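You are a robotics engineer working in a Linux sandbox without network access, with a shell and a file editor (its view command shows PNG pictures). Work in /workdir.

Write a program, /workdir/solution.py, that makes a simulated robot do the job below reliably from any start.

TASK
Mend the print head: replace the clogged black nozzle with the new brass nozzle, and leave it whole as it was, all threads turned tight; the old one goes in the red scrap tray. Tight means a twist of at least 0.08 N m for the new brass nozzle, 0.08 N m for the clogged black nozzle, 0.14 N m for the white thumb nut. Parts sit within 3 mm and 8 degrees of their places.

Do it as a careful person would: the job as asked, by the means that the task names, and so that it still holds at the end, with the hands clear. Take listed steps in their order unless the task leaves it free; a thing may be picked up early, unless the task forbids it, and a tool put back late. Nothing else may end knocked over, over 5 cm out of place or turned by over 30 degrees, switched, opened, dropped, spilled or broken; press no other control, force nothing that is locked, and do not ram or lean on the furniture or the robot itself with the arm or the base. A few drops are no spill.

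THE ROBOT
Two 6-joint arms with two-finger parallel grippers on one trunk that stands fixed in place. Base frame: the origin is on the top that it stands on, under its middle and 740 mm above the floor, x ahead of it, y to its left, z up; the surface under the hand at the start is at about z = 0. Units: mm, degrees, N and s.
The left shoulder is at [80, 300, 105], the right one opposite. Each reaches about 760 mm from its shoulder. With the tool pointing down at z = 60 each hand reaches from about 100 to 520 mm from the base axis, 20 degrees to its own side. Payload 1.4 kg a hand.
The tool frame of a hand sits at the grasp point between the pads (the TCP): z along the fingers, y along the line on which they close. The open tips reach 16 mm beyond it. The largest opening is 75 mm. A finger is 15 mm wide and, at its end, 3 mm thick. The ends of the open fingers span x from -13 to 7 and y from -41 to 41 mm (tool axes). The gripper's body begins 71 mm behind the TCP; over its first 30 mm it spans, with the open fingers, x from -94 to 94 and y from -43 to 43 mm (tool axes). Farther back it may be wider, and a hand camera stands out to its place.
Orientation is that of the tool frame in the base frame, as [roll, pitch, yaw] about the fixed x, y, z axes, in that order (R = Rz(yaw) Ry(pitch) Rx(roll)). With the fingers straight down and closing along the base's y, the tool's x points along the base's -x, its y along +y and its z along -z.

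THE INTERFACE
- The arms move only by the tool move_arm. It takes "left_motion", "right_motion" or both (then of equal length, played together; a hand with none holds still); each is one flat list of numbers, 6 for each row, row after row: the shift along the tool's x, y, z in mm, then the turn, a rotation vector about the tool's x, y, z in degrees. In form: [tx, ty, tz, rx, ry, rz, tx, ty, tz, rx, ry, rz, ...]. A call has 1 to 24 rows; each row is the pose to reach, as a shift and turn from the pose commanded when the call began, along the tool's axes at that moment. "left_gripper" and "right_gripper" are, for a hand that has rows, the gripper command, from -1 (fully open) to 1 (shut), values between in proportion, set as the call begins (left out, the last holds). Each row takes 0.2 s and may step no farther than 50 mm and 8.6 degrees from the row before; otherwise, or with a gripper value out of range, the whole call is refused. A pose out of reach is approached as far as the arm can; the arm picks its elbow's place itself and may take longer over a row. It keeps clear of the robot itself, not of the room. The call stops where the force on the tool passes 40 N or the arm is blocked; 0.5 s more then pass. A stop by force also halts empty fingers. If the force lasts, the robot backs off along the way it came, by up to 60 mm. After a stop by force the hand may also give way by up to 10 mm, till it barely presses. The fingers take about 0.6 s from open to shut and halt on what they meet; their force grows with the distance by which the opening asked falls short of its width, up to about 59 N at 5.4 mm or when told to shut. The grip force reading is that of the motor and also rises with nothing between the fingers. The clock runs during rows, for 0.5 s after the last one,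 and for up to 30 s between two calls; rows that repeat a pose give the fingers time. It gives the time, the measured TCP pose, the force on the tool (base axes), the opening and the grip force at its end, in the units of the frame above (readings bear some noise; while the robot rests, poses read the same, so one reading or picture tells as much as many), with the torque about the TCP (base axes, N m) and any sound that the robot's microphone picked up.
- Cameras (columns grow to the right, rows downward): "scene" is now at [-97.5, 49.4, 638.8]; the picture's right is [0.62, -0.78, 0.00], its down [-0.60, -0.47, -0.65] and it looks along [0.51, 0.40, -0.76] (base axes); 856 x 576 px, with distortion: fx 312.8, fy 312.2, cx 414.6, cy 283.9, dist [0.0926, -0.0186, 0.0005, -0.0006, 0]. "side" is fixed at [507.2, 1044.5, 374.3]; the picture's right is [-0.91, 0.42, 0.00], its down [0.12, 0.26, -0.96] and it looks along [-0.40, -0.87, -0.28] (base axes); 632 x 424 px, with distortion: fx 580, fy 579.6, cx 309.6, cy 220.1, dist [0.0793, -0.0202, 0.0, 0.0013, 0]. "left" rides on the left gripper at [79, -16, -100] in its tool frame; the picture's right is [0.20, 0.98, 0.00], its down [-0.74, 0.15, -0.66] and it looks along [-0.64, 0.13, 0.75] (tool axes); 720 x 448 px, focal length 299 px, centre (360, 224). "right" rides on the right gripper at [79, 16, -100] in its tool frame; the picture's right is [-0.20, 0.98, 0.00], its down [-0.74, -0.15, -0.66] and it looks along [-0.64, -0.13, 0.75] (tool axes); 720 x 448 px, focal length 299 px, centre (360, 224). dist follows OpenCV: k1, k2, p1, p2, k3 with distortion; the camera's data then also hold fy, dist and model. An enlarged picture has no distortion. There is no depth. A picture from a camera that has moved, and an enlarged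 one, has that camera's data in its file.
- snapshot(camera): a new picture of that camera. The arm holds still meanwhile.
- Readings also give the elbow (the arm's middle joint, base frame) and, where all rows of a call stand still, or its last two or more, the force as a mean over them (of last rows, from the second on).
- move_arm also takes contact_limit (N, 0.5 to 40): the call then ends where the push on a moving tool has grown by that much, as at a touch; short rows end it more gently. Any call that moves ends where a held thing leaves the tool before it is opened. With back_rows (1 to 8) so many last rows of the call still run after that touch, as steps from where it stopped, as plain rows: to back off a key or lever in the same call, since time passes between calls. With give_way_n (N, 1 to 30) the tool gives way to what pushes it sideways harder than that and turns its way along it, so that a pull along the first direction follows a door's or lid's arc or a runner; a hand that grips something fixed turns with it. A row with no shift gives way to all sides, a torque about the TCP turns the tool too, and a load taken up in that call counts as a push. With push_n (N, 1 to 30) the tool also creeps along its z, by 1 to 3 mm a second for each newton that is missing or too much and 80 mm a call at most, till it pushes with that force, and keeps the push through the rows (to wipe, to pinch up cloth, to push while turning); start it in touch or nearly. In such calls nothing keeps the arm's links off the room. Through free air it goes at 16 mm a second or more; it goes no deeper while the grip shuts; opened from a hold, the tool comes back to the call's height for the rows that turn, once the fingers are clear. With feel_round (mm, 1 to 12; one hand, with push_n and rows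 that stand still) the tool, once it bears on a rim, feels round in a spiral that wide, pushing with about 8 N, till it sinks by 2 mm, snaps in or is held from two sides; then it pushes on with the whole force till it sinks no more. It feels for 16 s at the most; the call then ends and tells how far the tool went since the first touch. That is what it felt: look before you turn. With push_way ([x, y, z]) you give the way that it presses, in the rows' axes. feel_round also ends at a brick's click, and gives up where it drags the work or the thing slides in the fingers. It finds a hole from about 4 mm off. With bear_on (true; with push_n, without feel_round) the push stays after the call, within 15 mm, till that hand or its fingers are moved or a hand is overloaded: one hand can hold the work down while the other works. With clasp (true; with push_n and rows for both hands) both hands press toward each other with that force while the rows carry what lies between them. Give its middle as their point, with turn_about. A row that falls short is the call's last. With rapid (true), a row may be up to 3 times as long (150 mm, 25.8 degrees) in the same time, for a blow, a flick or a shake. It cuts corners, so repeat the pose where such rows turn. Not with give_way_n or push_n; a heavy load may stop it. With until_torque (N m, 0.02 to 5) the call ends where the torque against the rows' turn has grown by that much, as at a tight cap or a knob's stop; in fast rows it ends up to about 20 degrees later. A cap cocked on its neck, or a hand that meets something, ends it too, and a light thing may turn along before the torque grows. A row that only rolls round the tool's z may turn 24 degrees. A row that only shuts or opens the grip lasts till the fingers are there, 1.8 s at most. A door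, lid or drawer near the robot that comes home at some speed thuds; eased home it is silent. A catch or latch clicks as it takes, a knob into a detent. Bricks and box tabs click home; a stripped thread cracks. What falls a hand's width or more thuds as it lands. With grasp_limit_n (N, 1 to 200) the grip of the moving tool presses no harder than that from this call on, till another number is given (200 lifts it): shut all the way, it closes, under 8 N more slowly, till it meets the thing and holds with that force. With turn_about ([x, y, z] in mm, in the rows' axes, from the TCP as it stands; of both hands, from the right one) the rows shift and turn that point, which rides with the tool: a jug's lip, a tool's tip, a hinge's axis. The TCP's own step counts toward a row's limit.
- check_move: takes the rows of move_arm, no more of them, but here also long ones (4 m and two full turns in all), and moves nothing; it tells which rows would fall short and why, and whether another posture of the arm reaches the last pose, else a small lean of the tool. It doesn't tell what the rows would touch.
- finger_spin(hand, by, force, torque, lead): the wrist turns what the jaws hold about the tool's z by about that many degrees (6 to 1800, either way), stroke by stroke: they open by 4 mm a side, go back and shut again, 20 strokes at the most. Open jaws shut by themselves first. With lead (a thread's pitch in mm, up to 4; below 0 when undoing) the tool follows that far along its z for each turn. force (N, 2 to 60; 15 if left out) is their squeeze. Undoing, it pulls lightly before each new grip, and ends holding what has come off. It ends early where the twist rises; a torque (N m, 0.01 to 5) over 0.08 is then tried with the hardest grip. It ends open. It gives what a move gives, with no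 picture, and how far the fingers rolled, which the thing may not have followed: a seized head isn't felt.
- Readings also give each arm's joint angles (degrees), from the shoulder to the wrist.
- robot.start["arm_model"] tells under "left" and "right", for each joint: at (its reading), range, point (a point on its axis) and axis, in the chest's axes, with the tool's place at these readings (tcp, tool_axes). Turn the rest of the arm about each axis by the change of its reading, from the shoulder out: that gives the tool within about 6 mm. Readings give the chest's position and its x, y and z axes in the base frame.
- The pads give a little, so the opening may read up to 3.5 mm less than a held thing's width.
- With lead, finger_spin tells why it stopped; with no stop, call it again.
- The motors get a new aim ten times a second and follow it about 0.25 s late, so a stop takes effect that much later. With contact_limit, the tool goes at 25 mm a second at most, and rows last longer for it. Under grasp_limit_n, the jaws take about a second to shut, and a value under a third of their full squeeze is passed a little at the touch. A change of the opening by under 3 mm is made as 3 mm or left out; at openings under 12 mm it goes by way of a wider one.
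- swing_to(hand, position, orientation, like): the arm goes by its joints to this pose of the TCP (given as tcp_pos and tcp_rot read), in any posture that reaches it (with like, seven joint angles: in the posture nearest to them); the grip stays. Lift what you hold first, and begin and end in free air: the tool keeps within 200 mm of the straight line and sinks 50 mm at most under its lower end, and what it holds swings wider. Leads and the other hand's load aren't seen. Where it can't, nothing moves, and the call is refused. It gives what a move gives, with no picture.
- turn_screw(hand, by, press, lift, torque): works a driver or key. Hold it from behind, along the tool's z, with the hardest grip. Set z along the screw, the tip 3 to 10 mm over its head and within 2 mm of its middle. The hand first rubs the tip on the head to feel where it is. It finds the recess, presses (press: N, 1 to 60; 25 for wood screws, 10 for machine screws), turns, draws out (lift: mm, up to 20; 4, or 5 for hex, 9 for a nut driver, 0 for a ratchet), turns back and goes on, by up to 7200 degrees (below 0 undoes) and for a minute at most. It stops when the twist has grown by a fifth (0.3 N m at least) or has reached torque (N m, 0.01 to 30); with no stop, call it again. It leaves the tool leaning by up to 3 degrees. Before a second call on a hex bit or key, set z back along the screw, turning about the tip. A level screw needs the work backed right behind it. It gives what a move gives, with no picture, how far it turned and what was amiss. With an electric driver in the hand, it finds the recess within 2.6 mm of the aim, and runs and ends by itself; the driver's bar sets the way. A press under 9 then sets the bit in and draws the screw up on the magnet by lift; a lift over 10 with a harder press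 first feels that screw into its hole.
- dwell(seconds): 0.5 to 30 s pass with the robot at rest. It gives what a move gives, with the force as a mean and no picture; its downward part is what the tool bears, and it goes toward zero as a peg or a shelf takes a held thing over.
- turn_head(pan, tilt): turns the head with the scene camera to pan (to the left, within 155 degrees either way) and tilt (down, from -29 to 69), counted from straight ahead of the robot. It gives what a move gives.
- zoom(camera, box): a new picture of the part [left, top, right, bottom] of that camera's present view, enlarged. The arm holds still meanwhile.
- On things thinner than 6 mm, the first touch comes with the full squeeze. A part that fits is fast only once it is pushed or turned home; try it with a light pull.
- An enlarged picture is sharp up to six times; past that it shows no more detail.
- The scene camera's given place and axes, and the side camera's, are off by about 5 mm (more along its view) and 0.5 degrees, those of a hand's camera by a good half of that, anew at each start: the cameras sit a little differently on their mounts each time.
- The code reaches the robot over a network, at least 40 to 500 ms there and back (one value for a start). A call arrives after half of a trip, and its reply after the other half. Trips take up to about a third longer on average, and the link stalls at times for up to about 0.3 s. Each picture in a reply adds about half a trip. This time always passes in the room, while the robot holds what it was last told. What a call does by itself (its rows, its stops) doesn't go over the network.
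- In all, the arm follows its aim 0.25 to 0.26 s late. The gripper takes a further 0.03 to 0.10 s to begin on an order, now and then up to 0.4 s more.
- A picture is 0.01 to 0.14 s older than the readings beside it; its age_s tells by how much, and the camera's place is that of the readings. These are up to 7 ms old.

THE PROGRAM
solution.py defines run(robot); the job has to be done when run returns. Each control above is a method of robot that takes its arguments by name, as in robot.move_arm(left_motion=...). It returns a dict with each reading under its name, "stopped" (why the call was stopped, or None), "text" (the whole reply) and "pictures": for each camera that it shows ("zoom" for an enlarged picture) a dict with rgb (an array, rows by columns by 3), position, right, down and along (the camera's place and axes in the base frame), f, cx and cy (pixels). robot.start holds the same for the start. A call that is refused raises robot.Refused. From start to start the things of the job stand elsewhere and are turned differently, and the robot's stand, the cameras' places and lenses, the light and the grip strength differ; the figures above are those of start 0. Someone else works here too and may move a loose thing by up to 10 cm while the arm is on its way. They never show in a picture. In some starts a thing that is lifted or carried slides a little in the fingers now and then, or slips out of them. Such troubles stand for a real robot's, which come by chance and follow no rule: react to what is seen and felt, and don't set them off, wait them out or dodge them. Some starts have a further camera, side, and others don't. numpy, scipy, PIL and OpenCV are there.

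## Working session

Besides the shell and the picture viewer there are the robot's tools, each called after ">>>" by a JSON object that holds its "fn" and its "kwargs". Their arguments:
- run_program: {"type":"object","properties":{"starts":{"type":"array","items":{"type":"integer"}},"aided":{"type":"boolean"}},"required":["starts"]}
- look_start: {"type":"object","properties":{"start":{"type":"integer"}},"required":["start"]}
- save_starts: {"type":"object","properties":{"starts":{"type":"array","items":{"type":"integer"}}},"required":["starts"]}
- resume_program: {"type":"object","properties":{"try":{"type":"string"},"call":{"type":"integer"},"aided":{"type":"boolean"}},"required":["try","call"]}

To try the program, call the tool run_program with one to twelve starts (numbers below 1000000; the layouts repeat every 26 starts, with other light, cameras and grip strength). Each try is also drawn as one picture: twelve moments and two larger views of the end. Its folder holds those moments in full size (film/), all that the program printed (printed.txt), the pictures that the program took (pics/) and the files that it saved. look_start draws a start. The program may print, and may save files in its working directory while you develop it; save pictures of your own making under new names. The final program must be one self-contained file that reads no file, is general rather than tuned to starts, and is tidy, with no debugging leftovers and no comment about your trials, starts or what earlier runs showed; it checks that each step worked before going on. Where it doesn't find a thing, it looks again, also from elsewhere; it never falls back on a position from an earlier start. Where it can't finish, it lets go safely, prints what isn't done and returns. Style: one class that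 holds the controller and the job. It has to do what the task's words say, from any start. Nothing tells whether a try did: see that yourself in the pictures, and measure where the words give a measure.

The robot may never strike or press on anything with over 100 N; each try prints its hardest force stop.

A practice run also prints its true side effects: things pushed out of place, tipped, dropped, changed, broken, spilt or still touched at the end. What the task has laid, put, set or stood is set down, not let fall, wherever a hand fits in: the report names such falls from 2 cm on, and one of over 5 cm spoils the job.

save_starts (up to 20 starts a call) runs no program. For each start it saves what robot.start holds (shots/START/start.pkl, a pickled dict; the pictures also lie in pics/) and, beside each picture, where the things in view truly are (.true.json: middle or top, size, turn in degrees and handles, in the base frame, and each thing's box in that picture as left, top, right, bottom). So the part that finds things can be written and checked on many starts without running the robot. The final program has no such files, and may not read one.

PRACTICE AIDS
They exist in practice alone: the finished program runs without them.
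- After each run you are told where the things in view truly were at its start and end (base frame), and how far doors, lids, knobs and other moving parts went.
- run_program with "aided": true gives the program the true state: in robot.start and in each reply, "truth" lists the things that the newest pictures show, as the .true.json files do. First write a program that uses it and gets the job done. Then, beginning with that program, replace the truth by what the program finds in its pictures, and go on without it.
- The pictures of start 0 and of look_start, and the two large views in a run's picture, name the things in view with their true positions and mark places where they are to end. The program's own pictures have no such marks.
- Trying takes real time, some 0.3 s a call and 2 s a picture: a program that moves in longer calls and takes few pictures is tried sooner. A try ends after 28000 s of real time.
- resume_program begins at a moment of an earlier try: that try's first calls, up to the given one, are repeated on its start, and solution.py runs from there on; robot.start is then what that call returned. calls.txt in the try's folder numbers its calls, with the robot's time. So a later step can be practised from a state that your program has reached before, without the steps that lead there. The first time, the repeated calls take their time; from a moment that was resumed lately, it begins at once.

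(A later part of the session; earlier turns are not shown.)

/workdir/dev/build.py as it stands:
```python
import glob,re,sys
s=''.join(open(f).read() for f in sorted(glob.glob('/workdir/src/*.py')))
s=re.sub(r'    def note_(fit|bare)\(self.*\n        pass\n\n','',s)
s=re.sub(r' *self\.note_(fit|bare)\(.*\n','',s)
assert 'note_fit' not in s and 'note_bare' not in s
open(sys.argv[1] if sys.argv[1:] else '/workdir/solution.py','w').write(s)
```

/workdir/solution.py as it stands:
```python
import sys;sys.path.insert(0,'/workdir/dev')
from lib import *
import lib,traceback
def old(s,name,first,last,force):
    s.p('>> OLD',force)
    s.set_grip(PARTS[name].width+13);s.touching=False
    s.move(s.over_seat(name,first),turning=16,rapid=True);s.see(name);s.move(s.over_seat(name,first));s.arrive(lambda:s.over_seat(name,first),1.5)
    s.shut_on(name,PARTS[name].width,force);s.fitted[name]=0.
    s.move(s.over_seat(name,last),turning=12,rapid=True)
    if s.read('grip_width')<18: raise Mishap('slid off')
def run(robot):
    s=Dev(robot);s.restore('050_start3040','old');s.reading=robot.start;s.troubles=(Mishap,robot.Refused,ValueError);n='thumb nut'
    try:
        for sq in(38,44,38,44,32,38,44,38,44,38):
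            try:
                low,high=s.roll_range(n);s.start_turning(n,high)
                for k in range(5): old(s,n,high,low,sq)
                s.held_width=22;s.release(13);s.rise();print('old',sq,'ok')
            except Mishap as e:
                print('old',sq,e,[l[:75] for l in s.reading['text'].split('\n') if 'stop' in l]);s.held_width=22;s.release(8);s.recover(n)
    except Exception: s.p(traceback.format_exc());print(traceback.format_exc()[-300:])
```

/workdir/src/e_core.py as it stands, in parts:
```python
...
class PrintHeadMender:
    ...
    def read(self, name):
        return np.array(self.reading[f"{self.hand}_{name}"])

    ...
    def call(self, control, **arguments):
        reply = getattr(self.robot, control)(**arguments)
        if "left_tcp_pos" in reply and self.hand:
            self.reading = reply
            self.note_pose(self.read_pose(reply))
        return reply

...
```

```bash
cd /workdir && cat src/e_core.py
```

```text
# ---------------------------------------------------------------- the parts of the job

# colour, area: the patch that a thing makes in a picture. mass: its centre of gravity.
# lies: the ways in which it can rest, as (tilt, roll), the way to set it down first.
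NOZZLE_LIES = (90, 0), (0, 0), (60, 0), (123, 0)
THINGS = {
    "thumb nut": Bag(shape=NUT, round=True, colour=WHITE, area=450, mass=(0, 0, -0.7),
                     lies=((0, 0), (90, 0), (180, 0), (40, 0), (140, 0))),
    "fan duct": Bag(shape=DUCT, round=False, colour=ORANGE, area=1400, mass=(-13, 0, 1.7),
                    lies=((-13.5, 0), (180, 0), (2.9, 90), (2.9, -90), (90, 0))),
    "heater sock": Bag(shape=SOCK, round=True, colour=BLUE, area=800, mass=(0, 0, -4),
                       lies=((0, 0), (90, 0), (180, 0))),
    "old nozzle": Bag(shape=OLD_NOZZLE, round=True, colour=SOOT, area=300, mass=(0, 0, 0.3), lies=NOZZLE_LIES),
    "new nozzle": Bag(shape=NEW_NOZZLE, round=True, colour=BRASS, area=300, mass=(0, 0, 0.3), lies=NOZZLE_LIES),
    "tray": Bag(shape=TRAY, round=False, colour=RED, area=8500, lies=((0, 0),)),
    "stand": Bag(shape=STAND, round=False, colour=GREEN, area=2400, lies=((0, 0),)),
    "leaflet": Bag(shape=LEAFLET)}
SHAPES = {name: thing.shape for name, thing in THINGS.items()}
CORNERS = {name: np.vstack([s.points for s in shape]) for name, shape in SHAPES.items()}

# seat: where a part belongs on the head. width, depth: how it is gripped. length: its size along its axis.
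# stems: thinner ends that can be gripped. slant: how far from its axis the hand may point to put it on.
# clear, mouth, inside, entry, home: heights over the seat at which it is just free, meets its close fit,
# is safely entered, is as deep as it drops, and counts as seated. tight: the twist that its thread needs.
NOZZLE = Bag(seat=pose(85 * UP), width=18, depth=13, length=33, stems=((1, 7.8), (-1, 6)), slant=59,
             clear=11, mouth=11, inside=7.5, entry=3.5, home=2, tight=0.08)
PARTS = {
    "thumb nut": Bag(seat=pose(STUD + 106.5 * UP), width=22, depth=9.5, length=13, stems=(), slant=42,
                     clear=9, mouth=9, inside=8, entry=5.5, home=2, tight=0.14),
    "fan duct": Bag(seat=pose(STUD + 90 * UP), width=34, depth=9, length=16, stems=(), slant=42,
                    clear=25, mouth=25, inside=3, entry=0, home=3, tight=None),
    "heater sock": Bag(seat=pose(85 * UP), width=28, depth=8, length=27, stems=(), slant=42,
                       clear=36, mouth=24, inside=8, entry=2, home=2, tight=None),
    "old nozzle": NOZZLE, "new nozzle": NOZZLE}
PITCH, ROLL, HOVER, TRAVEL, SQUEEZE = 1.0, 105 * DEG, 25.0, 62.0, 30.0

# Parts of the estimate: the joints' constant errors, their play, the hand camera's seat, the print head.
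BIAS, PLAY, MOUNT, PLACE = slice(0, 6), slice(6, 12), slice(12, 18), slice(18, 24)
PLAY_SIZE = np.array([0.15, 0.12, 0.12, 0.3, 0.3, 0.4]) * DEG
LAG = np.array([0.1, 0.12, 0.15, 0.4, 0.5, 0.6]) * DEG


def lying(name, axes):
    """The pose of a thing that touches the table with these axes, and has its middle over the origin."""
    points = CORNERS[name] @ axes.T
    middle = np.zeros(3) if THINGS[name].round else (points.min(0) + points.max(0)) / 2
    return pose((-middle[0], -middle[1], -points[:, 2].min()), axes)


def resting(name, tilt, roll=0):
    return lying(name, turn([0, tilt * DEG, 0]) @ turn([roll * DEG, 0, 0]))


def topple(name, ups):
    """For a part let go with each of these of its directions up: the direction that ends up, and how far it sinks."""
    points = CORNERS[name] - THINGS[name].mass
    before = (ups @ points.T).min(1)
    for _ in range(70):
        lowest = points[(ups @ points.T).argmin(1)]
        ups = unit(ups + 0.025 * unit(lowest - ups * (lowest * ups).sum(1, keepdims=True)))
    return ups, np.maximum((ups @ points.T).min(1) - before, 0)


class Mishap(Exception):
    """A step did not work."""


class PrintHeadMender:
    """Controls the arm on the print head's side, keeps track of the parts, and does the job."""

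    def __init__(self, robot):
        self.robot = robot
        self.start = robot.start
        self.reading = robot.start
        self.random = np.random.default_rng(0)
        self.fitted = {"old nozzle": 0.0, "heater sock": 0.0, "fan duct": 0.0, "thumb nut": 0.0}
        self.loose, self.littered, self.shunned = {}, [], []
        self.hand = self.held = self.in_hand = self.gripped = None
        self.held_width = 0.0
        self.troubles = (Mishap, robot.Refused, ValueError)

    # ------------------------------------------------------------ readings and the estimate

    def choose_hand(self, head):
        self.hand, other = ("left", "right") if head[1, 3] > 0 else ("right", "left")
        self.arm, idle = arm_model(self.start, self.hand), arm_model(self.start, other)
        self.idle = np.vstack([arm_balls(idle, links(idle, idle.zero)), (*carry(idle.tool, (-10, 0, -70)), 105)])
        self.lens = self.start["pictures"][self.hand]
        self.mount_read = inverse(self.read_pose(self.start)) @ camera_pose(self.lens)
        self.head_guess = head
        self.state = np.zeros(24)
        self.cov = np.diag(np.r_[np.array([1.2, 1.2, 1.2, 2.5, 2.5, 2.5]) * DEG, PLAY_SIZE,
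                                 [2.6] * 3, [0.4 * DEG] * 3, 7, 7, 0.3, 0.1 * DEG, 0.1 * DEG, 3 * DEG] ** 2)
        self.q = self.arm.zero
        self.note_pose(self.read_pose(self.reading))
        self.aim, self.aim_doubt, self.touching = self.q, 0.5, False

    def read(self, name):
        return np.array(self.reading[f"{self.hand}_{name}"])

    def read_pose(self, reply):
        axes = Rotation.from_euler("xyz", reply[f"{self.hand}_tcp_rot"], degrees=True).as_matrix()
        return pose(reply[f"{self.hand}_tcp_pos"], axes)

    def note_pose(self, tool):
        """Takes a pose as the motors read it; the further a joint went, the less its error is known."""
        angles = self.read("joint angles")[JOINTS] * self.arm.signs * DEG
        q = joints_for(self.arm, tool, angles)
        q = angles if q is None else q
        travel = np.abs(q - self.q)
        keep = np.ones(24)
        keep[PLAY] = np.exp(-0.1 - travel / (2 * DEG))
        self.state *= keep
        self.cov *= np.outer(keep, keep)
        self.cov[PLAY, PLAY] += np.diag(PLAY_SIZE ** 2 * (1 - keep[PLAY] ** 2))
        self.cov[BIAS, BIAS] += np.diag((0.3 * DEG) ** 2 * travel * [0.2, 1, 1, 1, 0.5, 0.2])
        self.q = q

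    def call(self, control, **arguments):
        reply = getattr(self.robot, control)(**arguments)
        if "left_tcp_pos" in reply and self.hand:
            self.reading = reply
            self.note_pose(self.read_pose(reply))
        return reply

    def error(self):
        return self.state[BIAS] + self.state[PLAY]

    def tool(self, state=None):
        state = self.state if state is None else state
        return forward(self.arm, self.q + state[BIAS] + state[PLAY])

    def mount(self, state=None):
        return nudge(self.mount_read, (self.state if state is None else state)[MOUNT])

    def eye(self, state=None):
        return self.tool(state) @ self.mount(state)

    def head(self, state=None):
        return nudge(self.head_guess, (self.state if state is None else state)[PLACE])

    def seat(self, name, height=0.0):
        return shifted(self.head() @ PARTS[name].seat, UP * height)

    def where(self, name):
        if name == self.held:
            return self.tool() @ self.in_hand
        return self.seat(name, self.fitted[name]) if name in self.fitted else self.loose[name]

    def head_solids(self, but=None):
        return HEAD + [moved(s, shifted(PARTS[name].seat, UP * height))
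                       for name, height in self.fitted.items() if name != but for s in SHAPES[name]]

    def things(self, but=None):
        """What stands on the table, as (solids, pose)."""
        return [(self.head_solids(but), self.head())] + [(SHAPES[n], T) for n, T in self.loose.items() if n != but]

    # ------------------------------------------------------------ looking with the hand camera

    def zoom(self, camera, lens, X, margin):
        """An enlarged picture of a camera that takes in the points X, given in its frame."""
        size = np.array(lens["rgb"].shape[1::-1])
        uv = np.clip(pixels(lens, X), 0, size)
        half = (np.ptp(uv, axis=0) / 2 + margin * lens["f"] / max(X[:, 2].mean(), 50)) / size
        half = np.clip(half.max(), 0.09, 0.49) * size
        middle = np.clip((uv.min(0) + uv.max(0)) / 2, half, size - half)
        corners = [int(v) for v in np.r_[middle - half, middle + half]]
        return self.call("zoom", camera=camera, box=corners)["pictures"]["zoom"]

    def snapshot(self, camera):
        return self.call("snapshot", camera=camera)["pictures"][camera]

    def picture(self, points, margin=10.0):
        picture = self.zoom(self.hand, self.lens, carry(inverse(self.eye()), np.atleast_2d(points)), margin)
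        self.note_pose(camera_pose(picture) @ inverse(self.mount_read))
        return picture

    def in_view(self, but=None):
        """All that the hand camera may see, as (solids, pose in the camera)."""
        things = [(fingers(self.read("grip_width")), self.tool())] + self.things(but)[but == "head":]
        if self.held not in (None, but):
            things.append((SHAPES[self.held], self.where(self.held)))
        return [(solids, inverse(self.eye()) @ T) for solids, T in things]

    def measure(self, picture, solids, predict, own_cov, others, least=0.35):
        """Fits the solids near predict(state), their pose in the camera, and learns from a good fit."""
        guess = predict(self.state)
        H = np.stack([offset(guess, predict(self.state + 1e-5 * e)) / 1e-5 for e in np.eye(24)], 1)
        cov = H @ self.cov @ H.T + own_cov
        fit = track(picture, solids, guess, 2 * cov + spread(0.5, 0.3), others)
        fit.good = fit.score >= least
        if fit.good:
            seen = refine(picture, solids, fit.pose, guess, cov, others, (3, 3))
            gain = np.linalg.inv(cov)
            miss = gain @ offset(guess, seen.pose)
            gain = gain - gain @ np.linalg.inv(gain + seen.info) @ gain
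            self.state = self.state + self.cov @ H.T @ miss
            self.cov = self.cov - self.cov @ H.T @ gain @ H @ self.cov
            fit.pose = seen.pose
        return fit

    def see_fingers(self):
        opening = float(self.read("grip_width"))
        corners = [(0, y * (opening / 2 + 8), z) for y in (-1, 1) for z in (16, -22)]
        return self.measure(self.picture(carry(self.tool(), corners), 6), fingers(opening),
                            lambda state: inverse(self.mount(state)), spread(0.1, 0.1), ()).good

    def see_head(self):
        """Takes a picture of the print head and brings the estimate up to date; gives the picture."""
        corners = [(x, y, 30) for x in (-30, 60) for y in (-25, 25)] + [(-20, 0, 110), (55, 0, 115)]
        points = carry(self.head(), corners)
        picture = self.picture(np.vstack([points, self.tool()[:3, 3]]) if self.held else points, 14)
        fit = self.measure(picture, self.head_solids(), lambda state: inverse(self.eye(state)) @ self.head(state),
                           spread(0.05, 0.05), self.in_view("head"))
        if not fit.good:
            self.cov[BIAS, BIAS] += np.eye(6) * (0.7 * DEG) ** 2
            raise Mishap("the print head is not seen where it should be")
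        return picture

    def doubt(self, name, T, mm, degrees):
        """The covariance of a thing's pose T from deviations in the outer axes; a round thing's spin is left out."""
        cov = within(spread(mm, degrees), T)
        if THINGS[name].round:
            cov[5], cov[:, 5], cov[5, 5] = 0, 0, 1e-10
        return cov

    def see_fitted(self, name, doubt=2.0, least=0.25):
        """Measures how high a part on the print head stands over its seat; tells whether it is there."""
        picture, T = self.see_head(), self.where(name)
        fit = track(picture, SHAPES[name], inverse(self.eye()) @ T,
                    self.doubt(name, T, (0.3, 0.3, doubt), 1.0), self.in_view(name))
        self.note_fit(picture, fit)
        if fit.score >= least:
            self.fitted[name] = (self.eye() @ fit.pose - self.seat(name))[2, 3]
        return fit.score >= least

    def see_held(self, picture=None):
        """Measures how the part lies in the fingers, where it may have slid."""
        name = self.held
        picture = picture or self.picture(self.where(name)[:3, 3], 45 if name == "fan duct" else 28)

        def fit_near(T, mm, degrees):
            return track(picture, SHAPES[name], inverse(self.mount()) @ T,
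                         self.doubt(name, T, (mm, 0.4, mm), (1.5, degrees, 1.5)), self.in_view(name))

        fit, slid = fit_near(self.gripped, 2, 4), fit_near(self.in_hand, 4, 12)
        if slid.score > max(fit.score + 0.08, 0.35):
            fit, self.gripped = slid, self.mount() @ slid.pose
        self.note_fit(picture, fit)
        if fit.score < 0.2:
            raise Mishap(f"the {name} is not seen in the fingers")
        self.in_hand = self.mount() @ fit.pose

    def see_loose(self, name, mm=4.0, degrees=8.0):
        """Measures a thing that lies near where it was last seen; tells whether it is there, the same way round."""
        T, solids = self.loose[name], SHAPES[name]
        picture, others = self.picture(carry(T, CORNERS[name]), 14 + 2 * mm), self.in_view(name)
        fit = self.measure(picture, solids, lambda state: inverse(self.eye(state)) @ T,
                           self.doubt(name, T, (mm, mm, 0.5), (1, 1, degrees)), others)
        if not fit.good:
            return False
        step = offset(T, self.eye() @ fit.pose).reshape(2, 3) @ T[:3, :3].T
        self.loose[name] = pose(T[:3, 3] + step[0] * [1, 1, 0], turn(step[1] * UP) @ T[:3, :3])
        return not THINGS[name].round or (merit(picture, solids, end_for_end(picture, solids, fit, others), others)
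                                          < merit(picture, solids, fit, others) + 0.02)

    def see(self, name):
        if not (self.see_fitted(name) if name in self.fitted else self.see_loose(name)):
            raise Mishap(f"the {name} is no longer as it was")

    def note_fit(self, picture, fit):
        pass

    # ------------------------------------------------------------ keeping clear of things

    def room(self, opening=None, but=None, load=True):
        """A function that tells how far the arm and its load keep from all else at given joint angles."""
        fences = [s.fence @ inverse(T) for solids, T in self.things(but) + [(TRUNK, np.eye(4))] for s in solids]
        fences.append(np.array([[0, 0, 1.0, 0]]))
        planes, starts = np.vstack(fences), np.cumsum([0] + [len(f) for f in fences[:-1]])
        hand = hand_balls(self.read("grip_width") if opening is None else opening, self.mount()[:3, 3])
        if self.held and load:
            points = carry(self.in_hand, np.vstack([s.points[::1 + len(s.points) // 24] for s in SHAPES[self.held]]))
            hand = np.vstack([hand, np.c_[points, np.zeros(len(points))]])

        def gap(q):
            frames = links(self.arm, q)
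            limbs = arm_balls(self.arm, frames)
            balls = np.vstack([np.c_[carry(frames[-1] @ self.arm.tool, hand[:, :3]), hand[:, 3]], limbs[2:]])
            gaps = np.maximum.reduceat(balls[:, :3] @ planes[:, :3].T + planes[:, 3], starts, axis=1)
            return min((gaps - balls[:, 3:]).min(), ball_gap(balls, self.idle),
                       ball_gap(balls[:len(hand)], limbs[:7]) + 10)
        return gap

    def leeway(self, q):
        """How far the joints are from their limits, in degrees."""
        return -90 if q is None else ((self.arm.limits + self.error() - q) * [[-1], [1]]).min() / DEG

    def risk(self, q):
        """A cost for postures like those in which the present step has gone wrong, and for those near the leaflet."""
        cost = sum(3 * np.exp(-((q - other) ** 2).sum() / (35 * DEG) ** 2) for other in self.shunned)
        if "leaflet" in self.loose:
            balls = robot_balls(self.arm, q, 45, self.mount()[:3, 3])
            fence = LEAFLET[0].fence @ inverse(self.loose["leaflet"])
            cost += max(30 - ((balls[:, :3] @ fence[:, :3].T + fence[:, 3]).max(1) - balls[:, 3]).min(), 0) / 8
        return cost

    def best(self, choices, gap, hover=0.0):
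        """Of (cost, tool pose, ...) choices, the cheapest that the arm reaches with room to spare, or None."""
        rated = []
        for choice in sorted(choices, key=lambda choice: choice[0]):
            if rated and choice[0] >= min(rating for rating, _ in rated):
                break
            low = posture(self.arm, choice[1])
            if self.leeway(low) > 3 and gap(low) > -0.5:
                high = joints_for(self.arm, lifted(choice[1], hover), low)
                if self.leeway(high) > 0 and gap(high) > 0:
                    spare = min(self.leeway(low), self.leeway(high) + 3)
                    tightness = 3 / (1 + gap(low)) + 8 / (1 + gap(high)) + 8 / spare
                    rated.append((choice[0] + tightness + self.risk(low), choice))
        return min(rated, key=lambda rating: rating[0])[1] if rated else None

    def route(self, goal):
        """Corners of a way in joint angles from here to goal that keeps clear of things."""
        here, gap = self.q + self.error(), self.room()
        ends = [(q, gap(q)) for q in (here, goal)]

        def is_free(a, b):
            t = 0.0
            while t < 1:
                q = a + t * (b - a)
                spare = gap(q) - min(18, *(g - 1.5 + 0.06 * way_length(q, end) for end, g in ends))
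                if spare < 0:
                    return False
                t += (spare + 4) / max(way_length(a, b), 1)
            return True

        ways = [[here, goal]]
        for width in np.linspace(0.1, 0.6, 1500):
            shares = np.sort(self.random.random(self.random.integers(1, 3)))[:, None]
            swerve = width * self.random.normal(size=6) * [0.5, 1, 1, 0.7, 0.5, 0.5]
            corners = here + shares * (goal - here) + swerve + 0.4 * width * self.random.normal(size=(len(shares), 6))
            corners = np.clip(corners, *(self.arm.limits + self.error() + [[0.02], [-0.02]]))
            if all(forward(self.arm, q)[2, 3] < 330 for q in corners):
                ways.append([here, *corners, goal])
        for way in sorted(ways, key=lambda way: sum(map(way_length, way, way[1:])))[:900]:
            if all(map(is_free, way, way[1:])):
                return way
        way = winding_way(here, goal, [q for way in ways for q in way[1:-1]], is_free)
        if way is None:
            raise Mishap("no free way for the arm is found")
        return way

    # ------------------------------------------------------------ moving

    def send(self, aims, grip=None, **options):
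        """Gives the arm these joint aims, a row each; tells whether it went through without a stop."""
        most, queue = np.array([48, 8.3 * DEG]) * (3 if options.get("rapid") else 1), []
        for a, b in zip([self.aim, *aims], aims):
            step = np.linalg.norm(offset(forward(self.arm, a), forward(self.arm, b)).reshape(2, 3), axis=1)
            queue += list(np.linspace(a, b, int((step / most).max()) + 2)[1:])
        if grip is not None:
            options[f"{self.hand}_gripper"] = float(np.clip(1 - grip / 37.5, -1, 1))
        for k in range(0, len(queue), 24):
            rows = [offset(forward(self.arm, self.aim), forward(self.arm, q)) for q in queue[k:k + 24]]
            options[f"{self.hand}_motion"] = [float(v) for row in rows for v in np.r_[row[:3], row[3:] / DEG]]
            reply = self.call("move_arm", **options)
            stopped, self.aim = reply["stopped"] or "would meet the robot" in reply["text"], queue[k:k + 24][-1]
            if stopped:
                self.aim, self.aim_doubt = self.q, 10.0
            slack = self.read("grasp_force") < (2.5 if "left the tool" in str(stopped) else 0.8)
            if self.held and (slack or self.read("grip_width") < 0.58 * self.held_width):
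                name = self.held
                self.loose[name], self.held = self.where(name), None
                raise Mishap(f"the {name} slipped out of the fingers")
            if stopped:
                return False
        return True

    def follow(self, path, **options):
        """Takes the true joints along path, aiming ahead of each by what its friction holds back."""
        last, lead, aims = self.q, np.clip(self.aim - self.q, -LAG, LAG), []
        for q in np.array(path) - self.error():
            lead, last = np.clip(lead + 3 * (q - last), -LAG, LAG), q
            aims.append(q + lead)
        done = self.send(aims, **options)
        if done and not self.touching:
            share = self.aim_doubt / (self.aim_doubt + 1)
            self.aim = self.aim + share * (self.q + lead - self.aim)
            self.aim_doubt = (1 - share) * self.aim_doubt + 0.1
        return done

    def joints(self, target, near=None):
        """The true joint angles for a tool pose."""
        q = posture(self.arm, target) if near is None else joints_for(self.arm, target, near)
        if q is None:
            raise Mishap("a pose is out of the arm's reach")
        return q

    def go(self, target):
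        """Travels to a tool pose, round whatever is in the way."""
        goal = np.clip(self.joints(target), *(self.arm.limits + self.error() + [[0.01], [-0.01]]))
        way, path = self.route(goal), []
        for a, b in zip(way, way[1:]):
            t = np.linspace(0, 1, int(max(way_length(a, b) / 32, np.abs(b - a).max() / (6 * DEG))) + 4)[1:, None]
            path += list(a + (t - 0.1 * np.sin(2 * np.pi * t)) * (b - a))
        if not self.follow(path):
            raise Mishap("the arm was stopped on its way")

    def go_over(self, target, height):
        """Travels to a pose at least this high over target and, where there is room, above all that lies loose."""
        high = lifted(target, max(height, TRAVEL - target[2, 3]))
        self.go(high if self.best([(0, high)], self.room()) else lifted(target, height))

    def move(self, target, pace=25.0, turning=7.0, **options):
        """Takes the tool straight to target, in steps of pace mm and turning degrees at most."""
        here, a, b = self.tool(), self.q + self.error(), self.joints(target)
        swing = max(np.abs(b - a).max(), np.linalg.norm(offset(here, target)[3:]))
        n = int(np.ceil(max(np.linalg.norm(target[:3, 3] - here[:3, 3]) / pace, swing / (turning * DEG), 1)))
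        return self.follow([self.joints(pose((here + t * (target - here))[:3, 3], forward(self.arm, q)[:3, :3]), q)
                            for t in np.arange(1, n + 1) / n for q in [a + t * (b - a)]], **options)

    def aimed(self):
        return forward(self.arm, self.aim + self.error())

    def steer(self, poses, **options):
        """Aims the true tool at the poses, a row each, with no allowance for friction."""
        aims = [self.joints(T, self.aim + self.error()) - self.error() for T in poses]
        return self.send(list(np.clip(aims, *(self.arm.limits + [[0.005], [-0.005]]))), **options)

    def sink(self, depth, pace=1.5, up=UP, **options):
        """Lowers the aim in a straight line, or raises it."""
        start, n = self.aimed(), int(abs(depth) / pace) + 1
        return self.steer([shifted(start, -up * depth * k / n) for k in range(1, n + 1)], **options)

    def rise(self):
        """Lifts the hand well clear of what is under it."""
        start = self.tool()
        up, top = (lifted(start, 1) - start)[:3, 3], max(min(start[2, 3] + HOVER, 145), TRAVEL)
        for _ in range(2):
            if self.tool()[2, 3] < top - 10:
                self.sink((self.tool()[2, 3] - top) / up[2], 5, up)
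        self.touching = False

    def arrive(self, goal, mm):
        """Makes up the small distance by which the tool misses goal()."""
        for _ in range(3):
            if np.abs(goal() - self.tool())[:3, 3].max() > mm:
                self.move(goal())

    def line_up(self, goal, look, mm, point=(0, 0, 0)):
        """Comes down to goal() again and again, always the same way so that friction repeats itself,
        and takes out the error that look() shows at a point of the tool: all of it at first, then a part."""
        def miss():
            return carry(goal(), point) - carry(self.tool(), point)

        for k in range(10):
            aimed = goal() @ inverse(self.tool()) @ self.aimed() if k < 2 else shifted(self.aimed(), 0.6 * miss())
            aside = unit(np.cross(UP, aimed[:3, 3] - self.arm.points[0]))
            self.steer([shifted(aimed, UP * h + aside * a) for h, a in
                        ((7, 1), (7, 2.5), (5.6, 2), (4.2, 1.2), (2.8, 0.4), (1.4, 0), (0, 0))])
            look()
            if max(np.linalg.norm(miss()[:2]), abs(miss()[2]) / 2 - 0.3) < mm * max(1, (k + 2) / 6):
                break

    def set_grip(self, opening, force=None):
        return self.send([self.aim], opening, **({} if force is None else {"grasp_limit_n": force}))
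```

```bash
cd /workdir && sed -n 1,290p src/g_job.py
```

```text
    # ------------------------------------------------------------ taking and setting down

    def grips(self, name):
        """Ways to take a part as it now lies, as (cost, tool pose in the part's frame, width)."""
        part, axes = PARTS[name], self.where(name)[:3, :3]
        down, height, grips = -axes[2], lying(name, axes)[2, 3], []
        if abs(down[2]) > 0.8:
            overlap = min(14.3 - part.depth, height - 2.5)
            return [(12 * abs(tilt), grip_pose(0, level(yaw), UP * np.sign(down[2]), tilt, overlap), part.width)
                    for yaw in np.arange(90, 450, 10 if THINGS[name].round else 180) * DEG
                    for tilt in np.array([0, 12, -12, 24, -24, 40, -39]) * DEG]
        if THINGS[name].round:
            grips = self.side_grips(part, unit(down * [1, 1, 0]))
        elif down[0] > 0.7:
            grips = [(0, grip_pose(0, level(yaw), level(0), tilt, 6.3), part.width)
                     for yaw, tilt in product((90 * DEG, -90 * DEG), (-30 * DEG, -38 * DEG))]
        if name == "fan duct" or part is NOZZLE and abs(down[2]) < 0.2:
            grips += [(2 * abs(tilt), grip_pose(0, side * UP, unit(down * [1, 1, 0]), tilt, 15.4 - height), part.length)
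                      for side in (1, -1) for tilt in np.arange(-20, 31, 10) * DEG]
        return grips

    @staticmethod
    def side_grips(part, down):
        """Grips on a round part that lies on its side: across its body, or across a stem."""
        grips = []
        for side, tilt, lean in product((1, -1), np.arange(-35, 46, 5) * DEG, np.array([0, 15, -15, 30, -30]) * DEG):
            cost, way = 2 * abs(tilt) + 8 * abs(lean), turn(UP * lean) @ down
            grips.append((cost, grip_pose(0, side * np.cross(UP, way), way, tilt, 6.3 - 9 * abs(lean)), part.width))
            for end, width in part.stems:
                grip = grip_pose(0, side * np.cross(UP, way), way, tilt, 5.5 - 5 * abs(lean))
                edge = carry(grip, FINGER_EDGE)
                by_collar, on_stem = ((end * edge[np.abs(edge @ way) < radius, 2]).min() for radius in (8.5, 1))
                if on_stem - by_collar < 3.5:
                    grips.append((cost, shifted(grip, end * UP * (6.5 - by_collar)), width))
        return grips

    def choose_grip(self, name, grips):
        """The best of the grips that there is room for, as (tool pose in the part's frame, width, opening), or None."""
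        widths = sorted({grip[2] for grip in grips}, key=lambda width: abs(width - PARTS[name].width))
        for width, slack in product(widths, (14, 8)):
            choice = self.best([(cost, self.where(name) @ grip, grip) for cost, grip, w in grips if w == width],
                               self.room(width + slack, but=name), HOVER)
            if choice:
                return choice[2], width, width + slack
        return None

    def reach_round(self, name, grip, opening):
        """Brings the open fingers round a part, as deep as planned or until they touch what it lies on."""
        def goal():
            return self.where(name) @ grip

        self.set_grip(opening)
        self.go_over(goal(), HOVER)
        self.see(name)
        self.line_up(lambda: lifted(goal(), HOVER), lambda: self.see(name), 1.2)
        up = (lifted(goal(), 1) - goal())[:3, 3]
        for _ in range(3):
            stopped = not self.sink((self.tool() - goal())[:3, 3] @ up, 2.5, up, contact_limit=12)
            self.see(name)
            short = (self.tool() - goal())[:3, 3] @ up
            if abs(short) < 1.2:
                break
        tips = carry(self.tool(), [(x, y * opening / 2, 14.3) for x in (-5.8, 5.2) for y in (-1, 1)])
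        floor = carry(self.where(name), CORNERS[name])[:, 2].min()
        grounded = stopped and name in self.loose and tips[:, 2].min() < floor + 7.5
        if abs(short) < 3 or grounded:
            self.arrive(lambda: lifted(goal(), short + 2 * stopped), 2.5)
            if np.abs(self.tool() - lifted(goal(), short))[:3, 3].max() < 3.5:
                return
        raise Mishap(f"the fingers do not get round the {name}")

    def shut_on(self, name, width, force):
        """Shuts the fingers on a part; the loose sock is soft and is only pinched a little."""
        soft = name == "heater sock" and name in self.loose
        self.set_grip(width - 4 if soft else 0, force)
        self.touching = True
        if soft:
            self.send([self.aim] * 2)
        if self.read("grasp_force") < 1 or not -(13 if soft else 3.5) < self.read("grip_width") - width < 1.2:
            raise Mishap(f"the fingers did not shut on the {name}")

    def note_held(self, name):
        """From now on the part goes with the hand; the fingers have drawn it to their middle."""
        T = inverse(self.tool()) @ self.where(name)
        y, z = np.array([0, np.copysign(1, T[1, 1]), 0]), unit(T[:3, 2] * [1, 0, 1])
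        if abs(T[1, 2]) > 0.7:
            y, z = level(0) if THINGS[name].round else unit(T[:3, 1] * [1, 0, 1]), np.array([0, np.sign(T[1, 2]), 0])
        self.fitted.pop(name, None)
        self.loose.pop(name, None)
        self.held, self.held_width = name, self.read("grip_width")
        self.in_hand = self.gripped = pose(T[:3, 3] * [1, 0, 1], np.c_[np.cross(y, z), y, z])

    def release(self, slack=12):
        self.held = None
        self.set_grip(max(self.read("grip_width"), self.held_width) + slack)
        self.touching = False

    def grasp(self, name, grips):
        choice = self.choose_grip(name, grips)
        if choice is None:
            raise Mishap(f"there is no room to grip the {name}")
        self.reach_round(name, choice[0], choice[2])
        self.shut_on(name, choice[1], SQUEEZE)

    def pick_up(self, name, grips):
        self.grasp(name, grips)
        self.note_held(name)
        self.rise()
        self.see_held()

    def spots(self, need):
        """Free places on the table round the print head, as (cost, point), the best first."""
        grid = np.array([(x, y, 0.0) for x in range(-300, 301, 20) for y in range(-120, 161, 20)])
        points = carry(self.head(), grid) * [1, 1, 0]
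        reach = np.linalg.norm((points - self.arm.points[0])[:, :2], axis=1)
        free = (reach > 120 + need / 2) & (reach < 430)
        for solids, T in self.things() + [(TRUNK, np.eye(4))]:
            local = carry(inverse(T), points + 5 * UP)
            for s in solids:
                free &= (local @ s.fence[:, :3].T + s.fence[:, 3]).max(1) > need
        for point in self.littered:
            free &= np.linalg.norm(points - point, axis=1) > need
        by_mast = np.linalg.norm(points, axis=1) < 170
        cost = np.linalg.norm(grid - STUD / 2, axis=1) / 100 + np.abs(reach - 270) / 100 + 2 * by_mast
        return sorted(zip(cost[free], points[free]), key=lambda spot: spot[0])

    def set_down(self, places, check):
        """Sets the held part down in the best of the places, given as (cost, its pose), if check agrees from above."""
        name, choices = self.held, []
        for (cost, T), spin in product(places, (0, 180) if THINGS[name].round else (0,)):
            tool = T @ upright((0, 0, 0), spin * DEG) @ inverse(self.in_hand)
            if tool[2, 2] < -0.6:
                choices += [(cost + 3 * (1 + tool[2, 2]) + 2 * lift, shifted(tool, lift * UP), T) for lift in (1, 4)]
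        choice = self.best(choices, self.room(self.held_width + 12), HOVER)
        if choice is None:
            raise Mishap(f"there is no room to set the {name} down")
        self.go_over(choice[1], HOVER)
        check(choice[2])
        with suppress(Mishap):
            self.see_held()
        self.move(shifted(choice[1], UP * 12), 10)
        if self.touch_down(self.lowest(choice[2])) > 9:
            self.littered.append(choice[2][:3, 3] * [1, 1, 0])
            raise Mishap(f"the {name} does not come down on the place meant for it")
        self.loose[name] = pose(self.where(name)[:3, 3] * [1, 1, 0] + choice[2][2, 3] * UP, choice[2][:3, :3])
        self.release()
        self.rise()

    def lowest(self, T):
        """The height of the held part's lowest point, were it at the pose T."""
        return carry(T, CORNERS[self.held])[:, 2].min()

    def touch_down(self, floor):
        """Lowers the held part until it goes no further or must be sliding; gives its height over the floor."""
        self.touching, height = True, self.lowest(self.where(self.held)) - floor
        for depth in (height, *[2.5] * 6):
            self.sink(depth, contact_limit=10)
            before, height = height, self.lowest(self.where(self.held)) - floor
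            if before - height < 1 or height < -3:
                break
        self.sink(min((self.aimed() - self.tool())[2, 3] + 1, 0))
        return height

    def slants(self, name, in_hand, width):
        """Poses in which a part so held can be let go on the table, as (cost, pose), the best first:
        those from which it falls least and ends nearest to its first lie."""
        hand, lie = hand_balls(width + 12, self.mount()[:3, 3]), THINGS[name].lies[0]
        poses = [resting(name, *lie)] + [
            lying(name, turn([(180 + lean) * DEG, 0, 0]) @ turn([0, tilt * DEG, 0]) @ in_hand[:3, :3])
            for lean, tilt in product(range(-45, 46, 15), range(-45, 46, 5))]
        ups = np.array(poses)[:, 2, :3]
        ends, falls = topple(name, ups)
        costs = 20 * np.abs(np.arccos(ends[:, 2]) - abs(lie[0]) * DEG) + 8 * np.linalg.norm(ends - ups, axis=1) + falls
        costs[1:] += 2
        free = [tool[2, 2] < -0.6 and (carry(tool, hand[:, :3])[:, 2] - hand[:, 3]).min() > -1.5
                for T in poses for tool in [T @ inverse(in_hand)]]
        return [(costs[k], poses[k]) for k in np.argsort(costs) if free[k]]

    def park(self, preferred=()):
        """Sets the held part down on a bare piece of the table: in one of the preferred places if it can."""
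        name, radius = self.held, 50 if self.held == "fan duct" else 30

        def check(place):
            point = carry(place, CORNERS[name]).mean(0) * [1, 1, 0]
            if not self.is_bare(point, radius):
                self.littered.append(point)
                raise Mishap(f"something lies where the {name} is to be set down")

        spots, slants = self.spots(radius + 15)[:25], self.slants(name, self.in_hand, self.held_width)[:6]
        places = [(cost + fall, upright(spot, yaw * DEG) @ slant)
                  for (cost, spot), (fall, slant), yaw in product(spots, slants, range(0, 360, 20))]
        self.set_down([(cost - 40, T) for cost, T in preferred] + places, check)
        if topple(name, self.loose[name][2:3, :3])[1][0] > 0.5 or not self.see_loose(name, 6):
            self.locate(name)

    def scrap(self):
        """Sets the held nozzle down in the tray."""
        def check(place):
            if not self.see_loose("tray", 8) or np.linalg.norm((self.loose["tray"] - place)[:2, 3]) > 12:
                self.locate("tray")
                raise Mishap("the tray has been moved")

        name = self.held
        self.set_down([(cost, self.loose["tray"] @ upright(4 * UP, yaw * DEG) @ resting(name, tilt))
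                       for yaw in range(0, 360, 15) for cost, tilt in ((0, 90), (0, 40), (2, 25), (6, 0))], check)
        self.locate(name)

    # ------------------------------------------------------------ threads

    def over_seat(self, name, roll, rise=0.0):
        """The tool pose that has a part on the print head in the middle of its pads, with the last joint at roll."""
        position = self.seat(name, max(self.fitted[name] + rise, 0) + PARTS[name].depth)[:3, 3]
        yaw = heading(self.arm.points[0] - position) + roll
        for _ in range(5):
            tool = pointing_down(position + 2 * level(yaw), yaw)
            yaw += roll - (self.joints(tool) - self.error())[5]
        return tool

    def roll_range(self, name):
        """The widest range through which the open hand can roll round a part on the print head."""
        gap, rolls = self.room(PARTS[name].width + 13, but=name), np.linspace(-ROLL, ROLL, 22)
        free = [self.leeway(q) > 0.5 and gap(q) > -1
                for roll in rolls for q in [posture(self.arm, self.over_seat(name, roll))]]
        runs = [[roll for roll, _ in run] for ok, run in groupby(zip(rolls, free), lambda pair: pair[1]) if ok]
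        run = max(runs, key=len, default=[])
        if len(run) < 4:
            raise Mishap(f"there is no room to turn the {name}")
        return run[0], run[-1]

    def start_turning(self, name, roll):
        self.reach_round(name, inverse(self.where(name)) @ self.over_seat(name, roll), PARTS[name].width + 13)

    def stroke(self, name, first, last, force, enough=np.inf):
        """Grips a part on its thread at one roll of the hand and turns it to the other; gives the twist at the end.
        A part that may not have caught its thread yet is pushed down lightly. One that nears its seat is turned
        piece by piece and only until the twist is enough, for fingers that slide far round it wander off it."""
        self.set_grip(PARTS[name].width + 13)
        self.touching = False
        self.move(self.over_seat(name, first), turning=16, rapid=True)
        self.see(name)
        self.move(self.over_seat(name, first))
        self.arrive(lambda: self.over_seat(name, first), 1.5)
        self.shut_on(name, PARTS[name].width, force)
        catching = last < first and self.fitted[name] > 2.5
        pieces = 1 if catching or last > first else int((first - last) / (45 * DEG)) + 1
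        rise = PITCH * (last - first) / (2 * np.pi * pieces)
        for roll in np.linspace(first, last, pieces + 1)[1:]:
            target = shifted(self.over_seat(name, roll, rise), -4 * catching * UP)
            self.move(target, turning=12, rapid=True)
            self.fitted[name] = float(np.clip(self.fitted[name] + rise, 0, PARTS[name].inside))
            if self.read("grip_width") < PARTS[name].width - 4:
                raise Mishap(f"the fingers slid off the {name}")
            if self.read("torque")[2] > enough or np.linalg.norm((self.tool() - target)[:2, 3]) > 5:
                break
        return self.read("torque")[2]

    def comes_away(self, name):
        """Pulls lightly at the gripped part, and further if it gives; tells whether it came."""
        start = self.tool()[2, 3]
        for pulls, least in ((1, 1.5), (2, 5.0)):
            self.sink(-4.5, 2)
            if self.tool()[2, 3] - start < least:
                self.sink(4.5 * pulls, 4)
                return False
        self.fitted[name] += self.tool()[2, 3] - start
        return True

    def unscrew(self, name):
        low, high = self.roll_range(name)
        self.start_turning(name, low)
        for turns in np.arange(0, 12, (high - low) / (2 * np.pi)):
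            self.stroke(name, low, high, 45 if turns < 5 or self.fitted[name] > 1.5 else 60)
            if (self.fitted[name] > 2.5 or turns > 4) and self.comes_away(name):
                return
        raise Mishap(f"the {name} does not come off its thread")

    def tighten(self, name):
        """Turns a part down until the fingers slide round it with more than the twist that it needs."""
        part, (low, high) = PARTS[name], self.roll_range(name)
        self.start_turning(name, high)
        self.move(self.over_seat(name, low), turning=12, rapid=True)
        free, squeeze, proofs = [self.read("torque")[2]], SQUEEZE, 0
        for _ in range(int(14 * 2 * np.pi / (high - low))):
            twist = self.stroke(name, high, low, squeeze, np.median(free) + 0.9 * part.tight)
            share = (twist - np.median(free)) / part.tight
            if self.fitted[name] > 1.2:
                free.append(twist)
            elif share > 1.3:
                proofs += 1
```

```bash
cd /workdir && sed -n 290,560p src/g_job.py
```

```text
                proofs += 1
            else:
                proofs, squeeze = 0, min(squeeze + (6 if share > 0.6 else (high - low) / 2), 50)
            if proofs == 2:
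                self.held_width = part.width
                self.release(13)
                return self.rise()
        raise Mishap(f"the {name} does not come tight")

    # ------------------------------------------------------------ taking off and putting on

    def take_off(self, name):
        part = PARTS[name]
        if part.tight:
            self.unscrew(name)
        else:
            self.grasp(name, self.grips(name))
        self.note_held(name)
        for _ in range(3):
            short = part.clear + 8 - (self.where(name) - self.seat(name))[2, 3]
            if short < 4:
                break
            self.sink(-short, 2.5)
        else:
            raise Mishap(f"the {name} does not come off")
        self.touching = False
        self.see_held()

    def fitting(self, name, in_hand):
        """The spin at its seat with which a part so held is best put on the print head, or None."""
        part = PARTS[name]
        if in_hand[2, 2] > -np.cos(part.slant * DEG) or in_hand[0, 2] < -0.5:
            return None
        height = 4 if part.tight else 1
        spins = [upright((0, 0, 0), yaw * DEG) for yaw in range(0, 360, 10 if THINGS[name].round else 360)]
        choice = self.best([(0, self.seat(name, height) @ spin @ inverse(in_hand), spin) for spin in spins],
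                           self.room(part.width + 8, but=name, load=False), part.clear + 8 - height)
        return choice and choice[2:]

    def fitting_grips(self, name):
        """The grips with which a part can be put on the print head; a lying nozzle is taken at a slant from its top."""
        grips = [grip for grip in self.grips(name) if grip[2] == PARTS[name].width]
        if abs(self.where(name)[2, 2]) <= 0.8:
            grips = [(cost / 2 + 8 * abs(grip[2, 2] + 0.65), grip, width) for cost, grip, width in grips if cost < 4]
        keys = [(grip[2, :3] if THINGS[name].round else grip).round(2).tobytes() for _, grip, _ in grips]
        fits = {key: self.fitting(name, inverse(grip)) for key, (_, grip, _) in dict(zip(keys, grips)).items()}
        return [grip for key, grip in zip(keys, grips) if fits[key]]

    def righting_grips(self, name):
        """All the grips on a part; the further it can then be set upright, the less they cost."""
        if PARTS[name] is NOZZLE:
            return self.grips(name)
        return [(cost / 4 + fall, grip, width) for cost, grip, width in self.grips(name)
                for fall, _ in self.slants(name, inverse(grip), width)[:1]]

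    def lay_out(self, name):
        """Lays the held part down; a nozzle where it can be taken so as to be put on, even if it rolls a little."""
        if PARTS[name] is not NOZZLE:
            return self.park()
        grip = resting(name, 90) @ grip_pose(0, np.array([0, -1.0, 0]), np.array([1.0, 0, 0]), 40 * DEG, 6.3)
        gap, places = self.room(PARTS[name].width + 20, load=False), []
        for cost, spot in self.spots(40)[:60]:
            turns = [upright(spot, heading(self.arm.points[0] - spot) + yaw * DEG) for yaw in range(-105, 106, 15)]
            free = [bool(self.best([(0, T @ grip)], gap, HOVER)) for T in turns]
            places += [(cost + 3 * (3 - sum(free[k - 1:k + 2])), turns[k] @ resting(name, 90))
                       for k in range(1, len(turns) - 1) if free[k]]
        self.park(places)

    def move_aside(self, name):
        if not self.held:
            self.pick_up(name, self.grips(name))
        self.park()

    def make_room(self, name):
        """Moves the other parts that lie close to a part away, for as long as it cannot be gripped."""
        apart = {other: np.linalg.norm((self.loose[other] - self.where(name))[:2, 3])
                 for other in PARTS if other in self.loose and other != name}
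        for other in sorted(apart, key=apart.get):
            if apart[other] < 80 and not self.choose_grip(name, self.grips(name)):
                if self.choose_grip(other, self.grips(other)) and not self.in_tray(self.loose[other]):
                    self.attempt(self.move_aside, other)

    def fetch(self, name):
        """Takes up a part so that it can be put on; one that lies awkwardly is first laid out better."""
        for _ in range(6):
            if self.held and self.held_width > 12 and self.fitting(name, self.in_hand):
                return
            if self.held:
                self.shunned.append(self.q + self.error())
                self.lay_out(name)
            grips = self.fitting_grips(name)
            if not self.choose_grip(name, grips):
                self.make_room(name)
                grips = self.righting_grips(name)
            self.pick_up(name, grips)
        raise Mishap(f"the {name} cannot be taken so that it can be put on")

    def wiggle(self):
        """Circles under a light push, so that a part that is half way on slips past a rim that it has caught on."""
        start = self.aimed()
        self.steer([shifted(start, 3.5 * np.sin(np.pi * t) * level(6 * np.pi * t) - 5 * min(6 * t, 1) * UP)
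                    for t in np.linspace(0, 1, 25)[1:]])

    def put_on(self, name):
        part, spin = PARTS[name], self.fitting(name, self.in_hand)[0]

        def over(height):
            return self.seat(name, height) @ spin @ inverse(self.in_hand)

        def look():
            self.see_held(self.see_head())
            return (self.where(name) - self.seat(name))[2, 3]

        self.go(over(part.clear + 12))
        look()
        for _ in range(3):
            self.line_up(lambda: over(part.mouth + 3), look, 0.6, carry(self.in_hand, UP * CORNERS[name][:, 2].min()))
            self.touching = True
            before, height = np.inf, part.mouth + 3
            while part.inside <= height < before - 1.5:
                self.sink(height - part.entry + 2.5, contact_limit=13)
                before, height = height, look()
                if part.inside <= height < part.mouth - 8:
                    self.wiggle()
                    height = look()
            aside = np.linalg.norm((self.where(name) - self.seat(name))[:2, 3])
            if height < min(part.inside, part.mouth + 0.5 - aside):
                self.fitted[name] = height
                self.release(10)
                self.rise()
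                return self.see(name)
            self.sink(height - part.mouth - 5, 3)
            self.touching = False
        raise Mishap(f"the {name} does not go on")

    def press_home(self, name):
        """Presses the sock down with the fingertips until it snaps home or bears a firm push."""
        self.set_grip(14)
        roll = np.clip(self.q[5], *self.roll_range(name))
        self.go(self.over_seat(name, roll, 14.3 + 10))
        self.see(name)
        self.line_up(lambda: self.over_seat(name, roll, 14.3 + 3), lambda: self.see(name), 1)
        self.touching, idle = True, self.read("force")[2]
        for depth in (6, *[2.5] * 10):
            if not self.sink(depth) or "snap" in self.reading["text"] or self.read("force")[2] - idle > 33:
                break
        self.sink((self.aimed() - self.tool())[2, 3], 4)
        self.rise()

    # ------------------------------------------------------------ the job

    def remove(self, name):
        """Takes a part off the print head and, unless it is the nozzle, lays it aside."""
        if name in self.fitted:
            self.take_off(name)
        if self.held and PARTS[name] is not NOZZLE:
            self.park()

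    def discard(self, name):
        """Sees to it that a part lies in the tray."""
        if not self.held and not self.in_tray(self.where(name)):
            self.make_room(name)
            self.pick_up(name, self.grips(name))
        if self.held:
            self.scrap()
        if not self.in_tray(self.where(name)):
            raise Mishap(f"the {name} is not in the tray")

    def install(self, name):
        """Puts a part on the print head, makes it fast and checks that it sits home."""
        part = PARTS[name]
        if self.fitted.get(name, np.inf) > part.inside:
            self.fetch(name)
            self.put_on(name)
        if part.tight:
            self.tighten(name)
        elif name == "heater sock":
            self.press_home(name)
        self.see(name)
        if abs(self.fitted[name]) > part.home:
            raise Mishap(f"the {name} does not sit in its place")
        self.fitted[name] = 0.0

    def recover(self, name):
        """Brings the hand back into free air after a mishap and finds out where the part has got to."""
        if not self.held and self.touching and self.read("grip_width") > 2:
            self.held_width = PARTS[name].width
            self.release(8)
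        self.rise()
        if self.held:
            return
        last = self.where(name)
        if np.linalg.norm((last - self.seat(name))[:2, 3]) < 30 and last[2, 3] > 60:
            self.set_grip(60)
            self.look_at(self.seat(name)[:3, 3], 150)
            self.loose.pop(name, None)
            self.fitted[name] = np.clip(self.fitted.get(name, 3), 0, PARTS[name].inside)
            if self.see_fitted(name, 4, 0.4):
                return
            del self.fitted[name]
        self.fitted.pop(name, None)
        self.loose[name] = last
        self.set_grip(75)
        self.locate(name)

    def attempt(self, step, name):
        """Does a step, putting things right and trying again after a mishap; tells whether it is done."""
        self.shunned = []
        for tries in range(1, 9):
            try:
                if tries > 1:
                    self.recover(name)
                if tries in (4, 7) and step == self.install and self.held:
                    self.lay_out(name)
                step(name)
                return True
            except self.troubles as trouble:
                print(f"Try {tries} with the {name}: {trouble}.")
                self.shunned.append(self.q + self.error())
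        self.let_go()
        return False

    def let_go(self):
        """Frees the hand: what it holds goes on a bare piece of the table, or else straight down."""
        for _ in range(4):
            with suppress(*self.troubles):
                if self.held:
                    self.rise()
                    self.park()
        with suppress(*self.troubles):
            if self.held:
                self.touch_down(0)
            self.release()
            self.rise()

    def withdraw(self):
        """Takes the hand well away from everything: over a free piece of the table, or else straight up."""
        self.rise()
        gap = self.room()
        choice = self.best([(cost, pointing_down(spot + 150 * UP, heading(self.arm.points[0] - spot)))
                            for cost, spot in self.spots(80)], lambda q: gap(q) - 25)
        self.go(choice[1] if choice else lifted(self.tool(), 60))

    def mend(self):
        """Does the whole job and prints how it went."""
        steps = [(self.remove, name) for name in ("thumb nut", "fan duct", "heater sock", "old nozzle")]
        steps += [(self.discard, "old nozzle")]
        steps += [(self.install, name) for name in ("new nozzle", "heater sock", "fan duct", "thumb nut")]
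        try:
            self.survey()
            for step, name in list(steps):
                if self.attempt(step, name):
                    steps.remove((step, name))
                elif step != self.discard:
                    break
        except self.troubles as trouble:
            print(f"Giving up: {trouble}.")
        if self.hand:
            with suppress(*self.troubles):
                self.withdraw()
        undone = ", ".join(f"{step.__name__} the {name}" for step, name in steps)
        print(f"Not done: {undone}." if steps else "The print head is mended and the old nozzle lies in the tray.")


def run(robot):
    PrintHeadMender(robot).mend()
```

```bash
cd /workdir && cp -r src src_old7 && python3 - <<'E'
p='/workdir/src/e_core.py'
s=open(p).read()
a='''            if stopped:
                self.aim, self.aim_doubt = self.q, 10.0
            slack = self.read("grasp_force") < (2.5 if "left the tool" in str(stopped) else 0.8)
'''
b='''            slipped = "left the tool" in str(stopped)
            if slipped:
                self.call("dwell", seconds=0.6)
            if stopped:
                self.aim, self.aim_doubt = self.q, 10.0
            slack = self.read("grasp_force") < (2.5 if slipped else 0.8)
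'''
assert s.count(a)==1
open(p,'w').write(s.replace(a,b))
E
python3 dev/build.py && python3 -m py_compile solution.py && wc -l solution.py && awk 'length>120' solution.py | wc -l && grep -n "import\|open(" solution.py && (python3 -m pyflakes solution.py 2>/dev/null || true) && cp solution.py dev/final_052.py && cat src/d_arm.py | head -60 && grep -l "left the tool" runs/04[45]_*/calls.txt | head
```

```text
1796 solution.py
0
7:from contextlib import suppress
8:from itertools import groupby, product
9:from types import SimpleNamespace as Bag
11:import cv2
12:import numpy as np
13:from scipy.spatial import ConvexHull
14:from scipy.spatial.transform import Rotation

# ---------------------------------------------------------------- the arm's kinematics (radians)

JOINTS = [0, 1, 3, 4, 5, 6]


def arm_model(start, hand):
    """The six joints that move, signed so that the first and the last count anticlockwise from above."""
    model = start["arm_model"][hand]
    chest = pose(start["chest position"], np.array(start["chest axes"]).T)
    tool = chest @ pose(model["tcp"], Rotation.from_matrix(np.array(model["tool_axes"]).T).as_matrix())
    ways = unit(np.array(model["axis"])[JOINTS] @ chest[:3, :3].T)
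    signs = np.sign([ways[0, 2], 1, 1, 1, 1, -ways[5] @ tool[:3, 2]])
    return Bag(zero=np.array(model["at"])[JOINTS] * signs * DEG, signs=signs, tool=tool,
               limits=np.sort(np.array(model["range"])[JOINTS].T * signs * DEG, axis=0),
               points=carry(chest, np.array(model["point"])[JOINTS]), ways=ways * signs[:, None])


def links(arm, q):
    """How each link lies at the joint angles q, compared with the model's posture."""
    T, frames = np.eye(4), []
    for R, point in zip(turn(arm.ways * (q - arm.zero)[:, None]), arm.points):
        T = T @ pose(point - R @ point, R)
        frames.append(T)
    return np.array(frames)


def forward(arm, q):
    return links(arm, q)[-1] @ arm.tool


def joints_for(arm, target, q):
    """The joint angles near q that put the tool at target, or None; limits are not applied."""
    for _ in range(40):
        frames = links(arm, q)
        T = frames[-1] @ arm.tool
        miss = np.r_[target[:3, 3] - T[:3, 3], 200 * T[:3, :3] @ offset(T, target)[3:]]
        if np.abs(miss).max() < 0.01:
            return q
        ways = np.einsum("kij,kj->ki", frames[:, :3, :3], arm.ways)
        points = np.einsum("kij,kj->ki", frames[:, :3, :3], arm.points) + frames[:, :3, 3]
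        J = np.c_[np.cross(ways, T[:3, 3] - points), 200 * ways].T
        step = np.linalg.solve(J.T @ J + 4 * np.eye(6), J.T @ miss)
        q = q + step * min(1, 0.5 / np.abs(step).max())
    return None


def posture(arm, target):
    """The joint angles that put the tool at target with the elbow up, or None; limits are not applied."""
    q = np.array([heading(target[:3, 3] - arm.points[0]), 10 * DEG, 90 * DEG, 80 * DEG, 90 * DEG, 0.0])
    q[5] = -offset(forward(arm, q), target)[5]
    q = joints_for(arm, target, q)
    if q is not None:
        q[5] = (q[5] + np.pi) % (2 * np.pi) - np.pi
    return q


def way_length(a, b):
    """About how far the hand travels between two postures."""
    return np.linalg.norm((b - a) * [350, 350, 350, 200, 200, 80], axis=-1)
```

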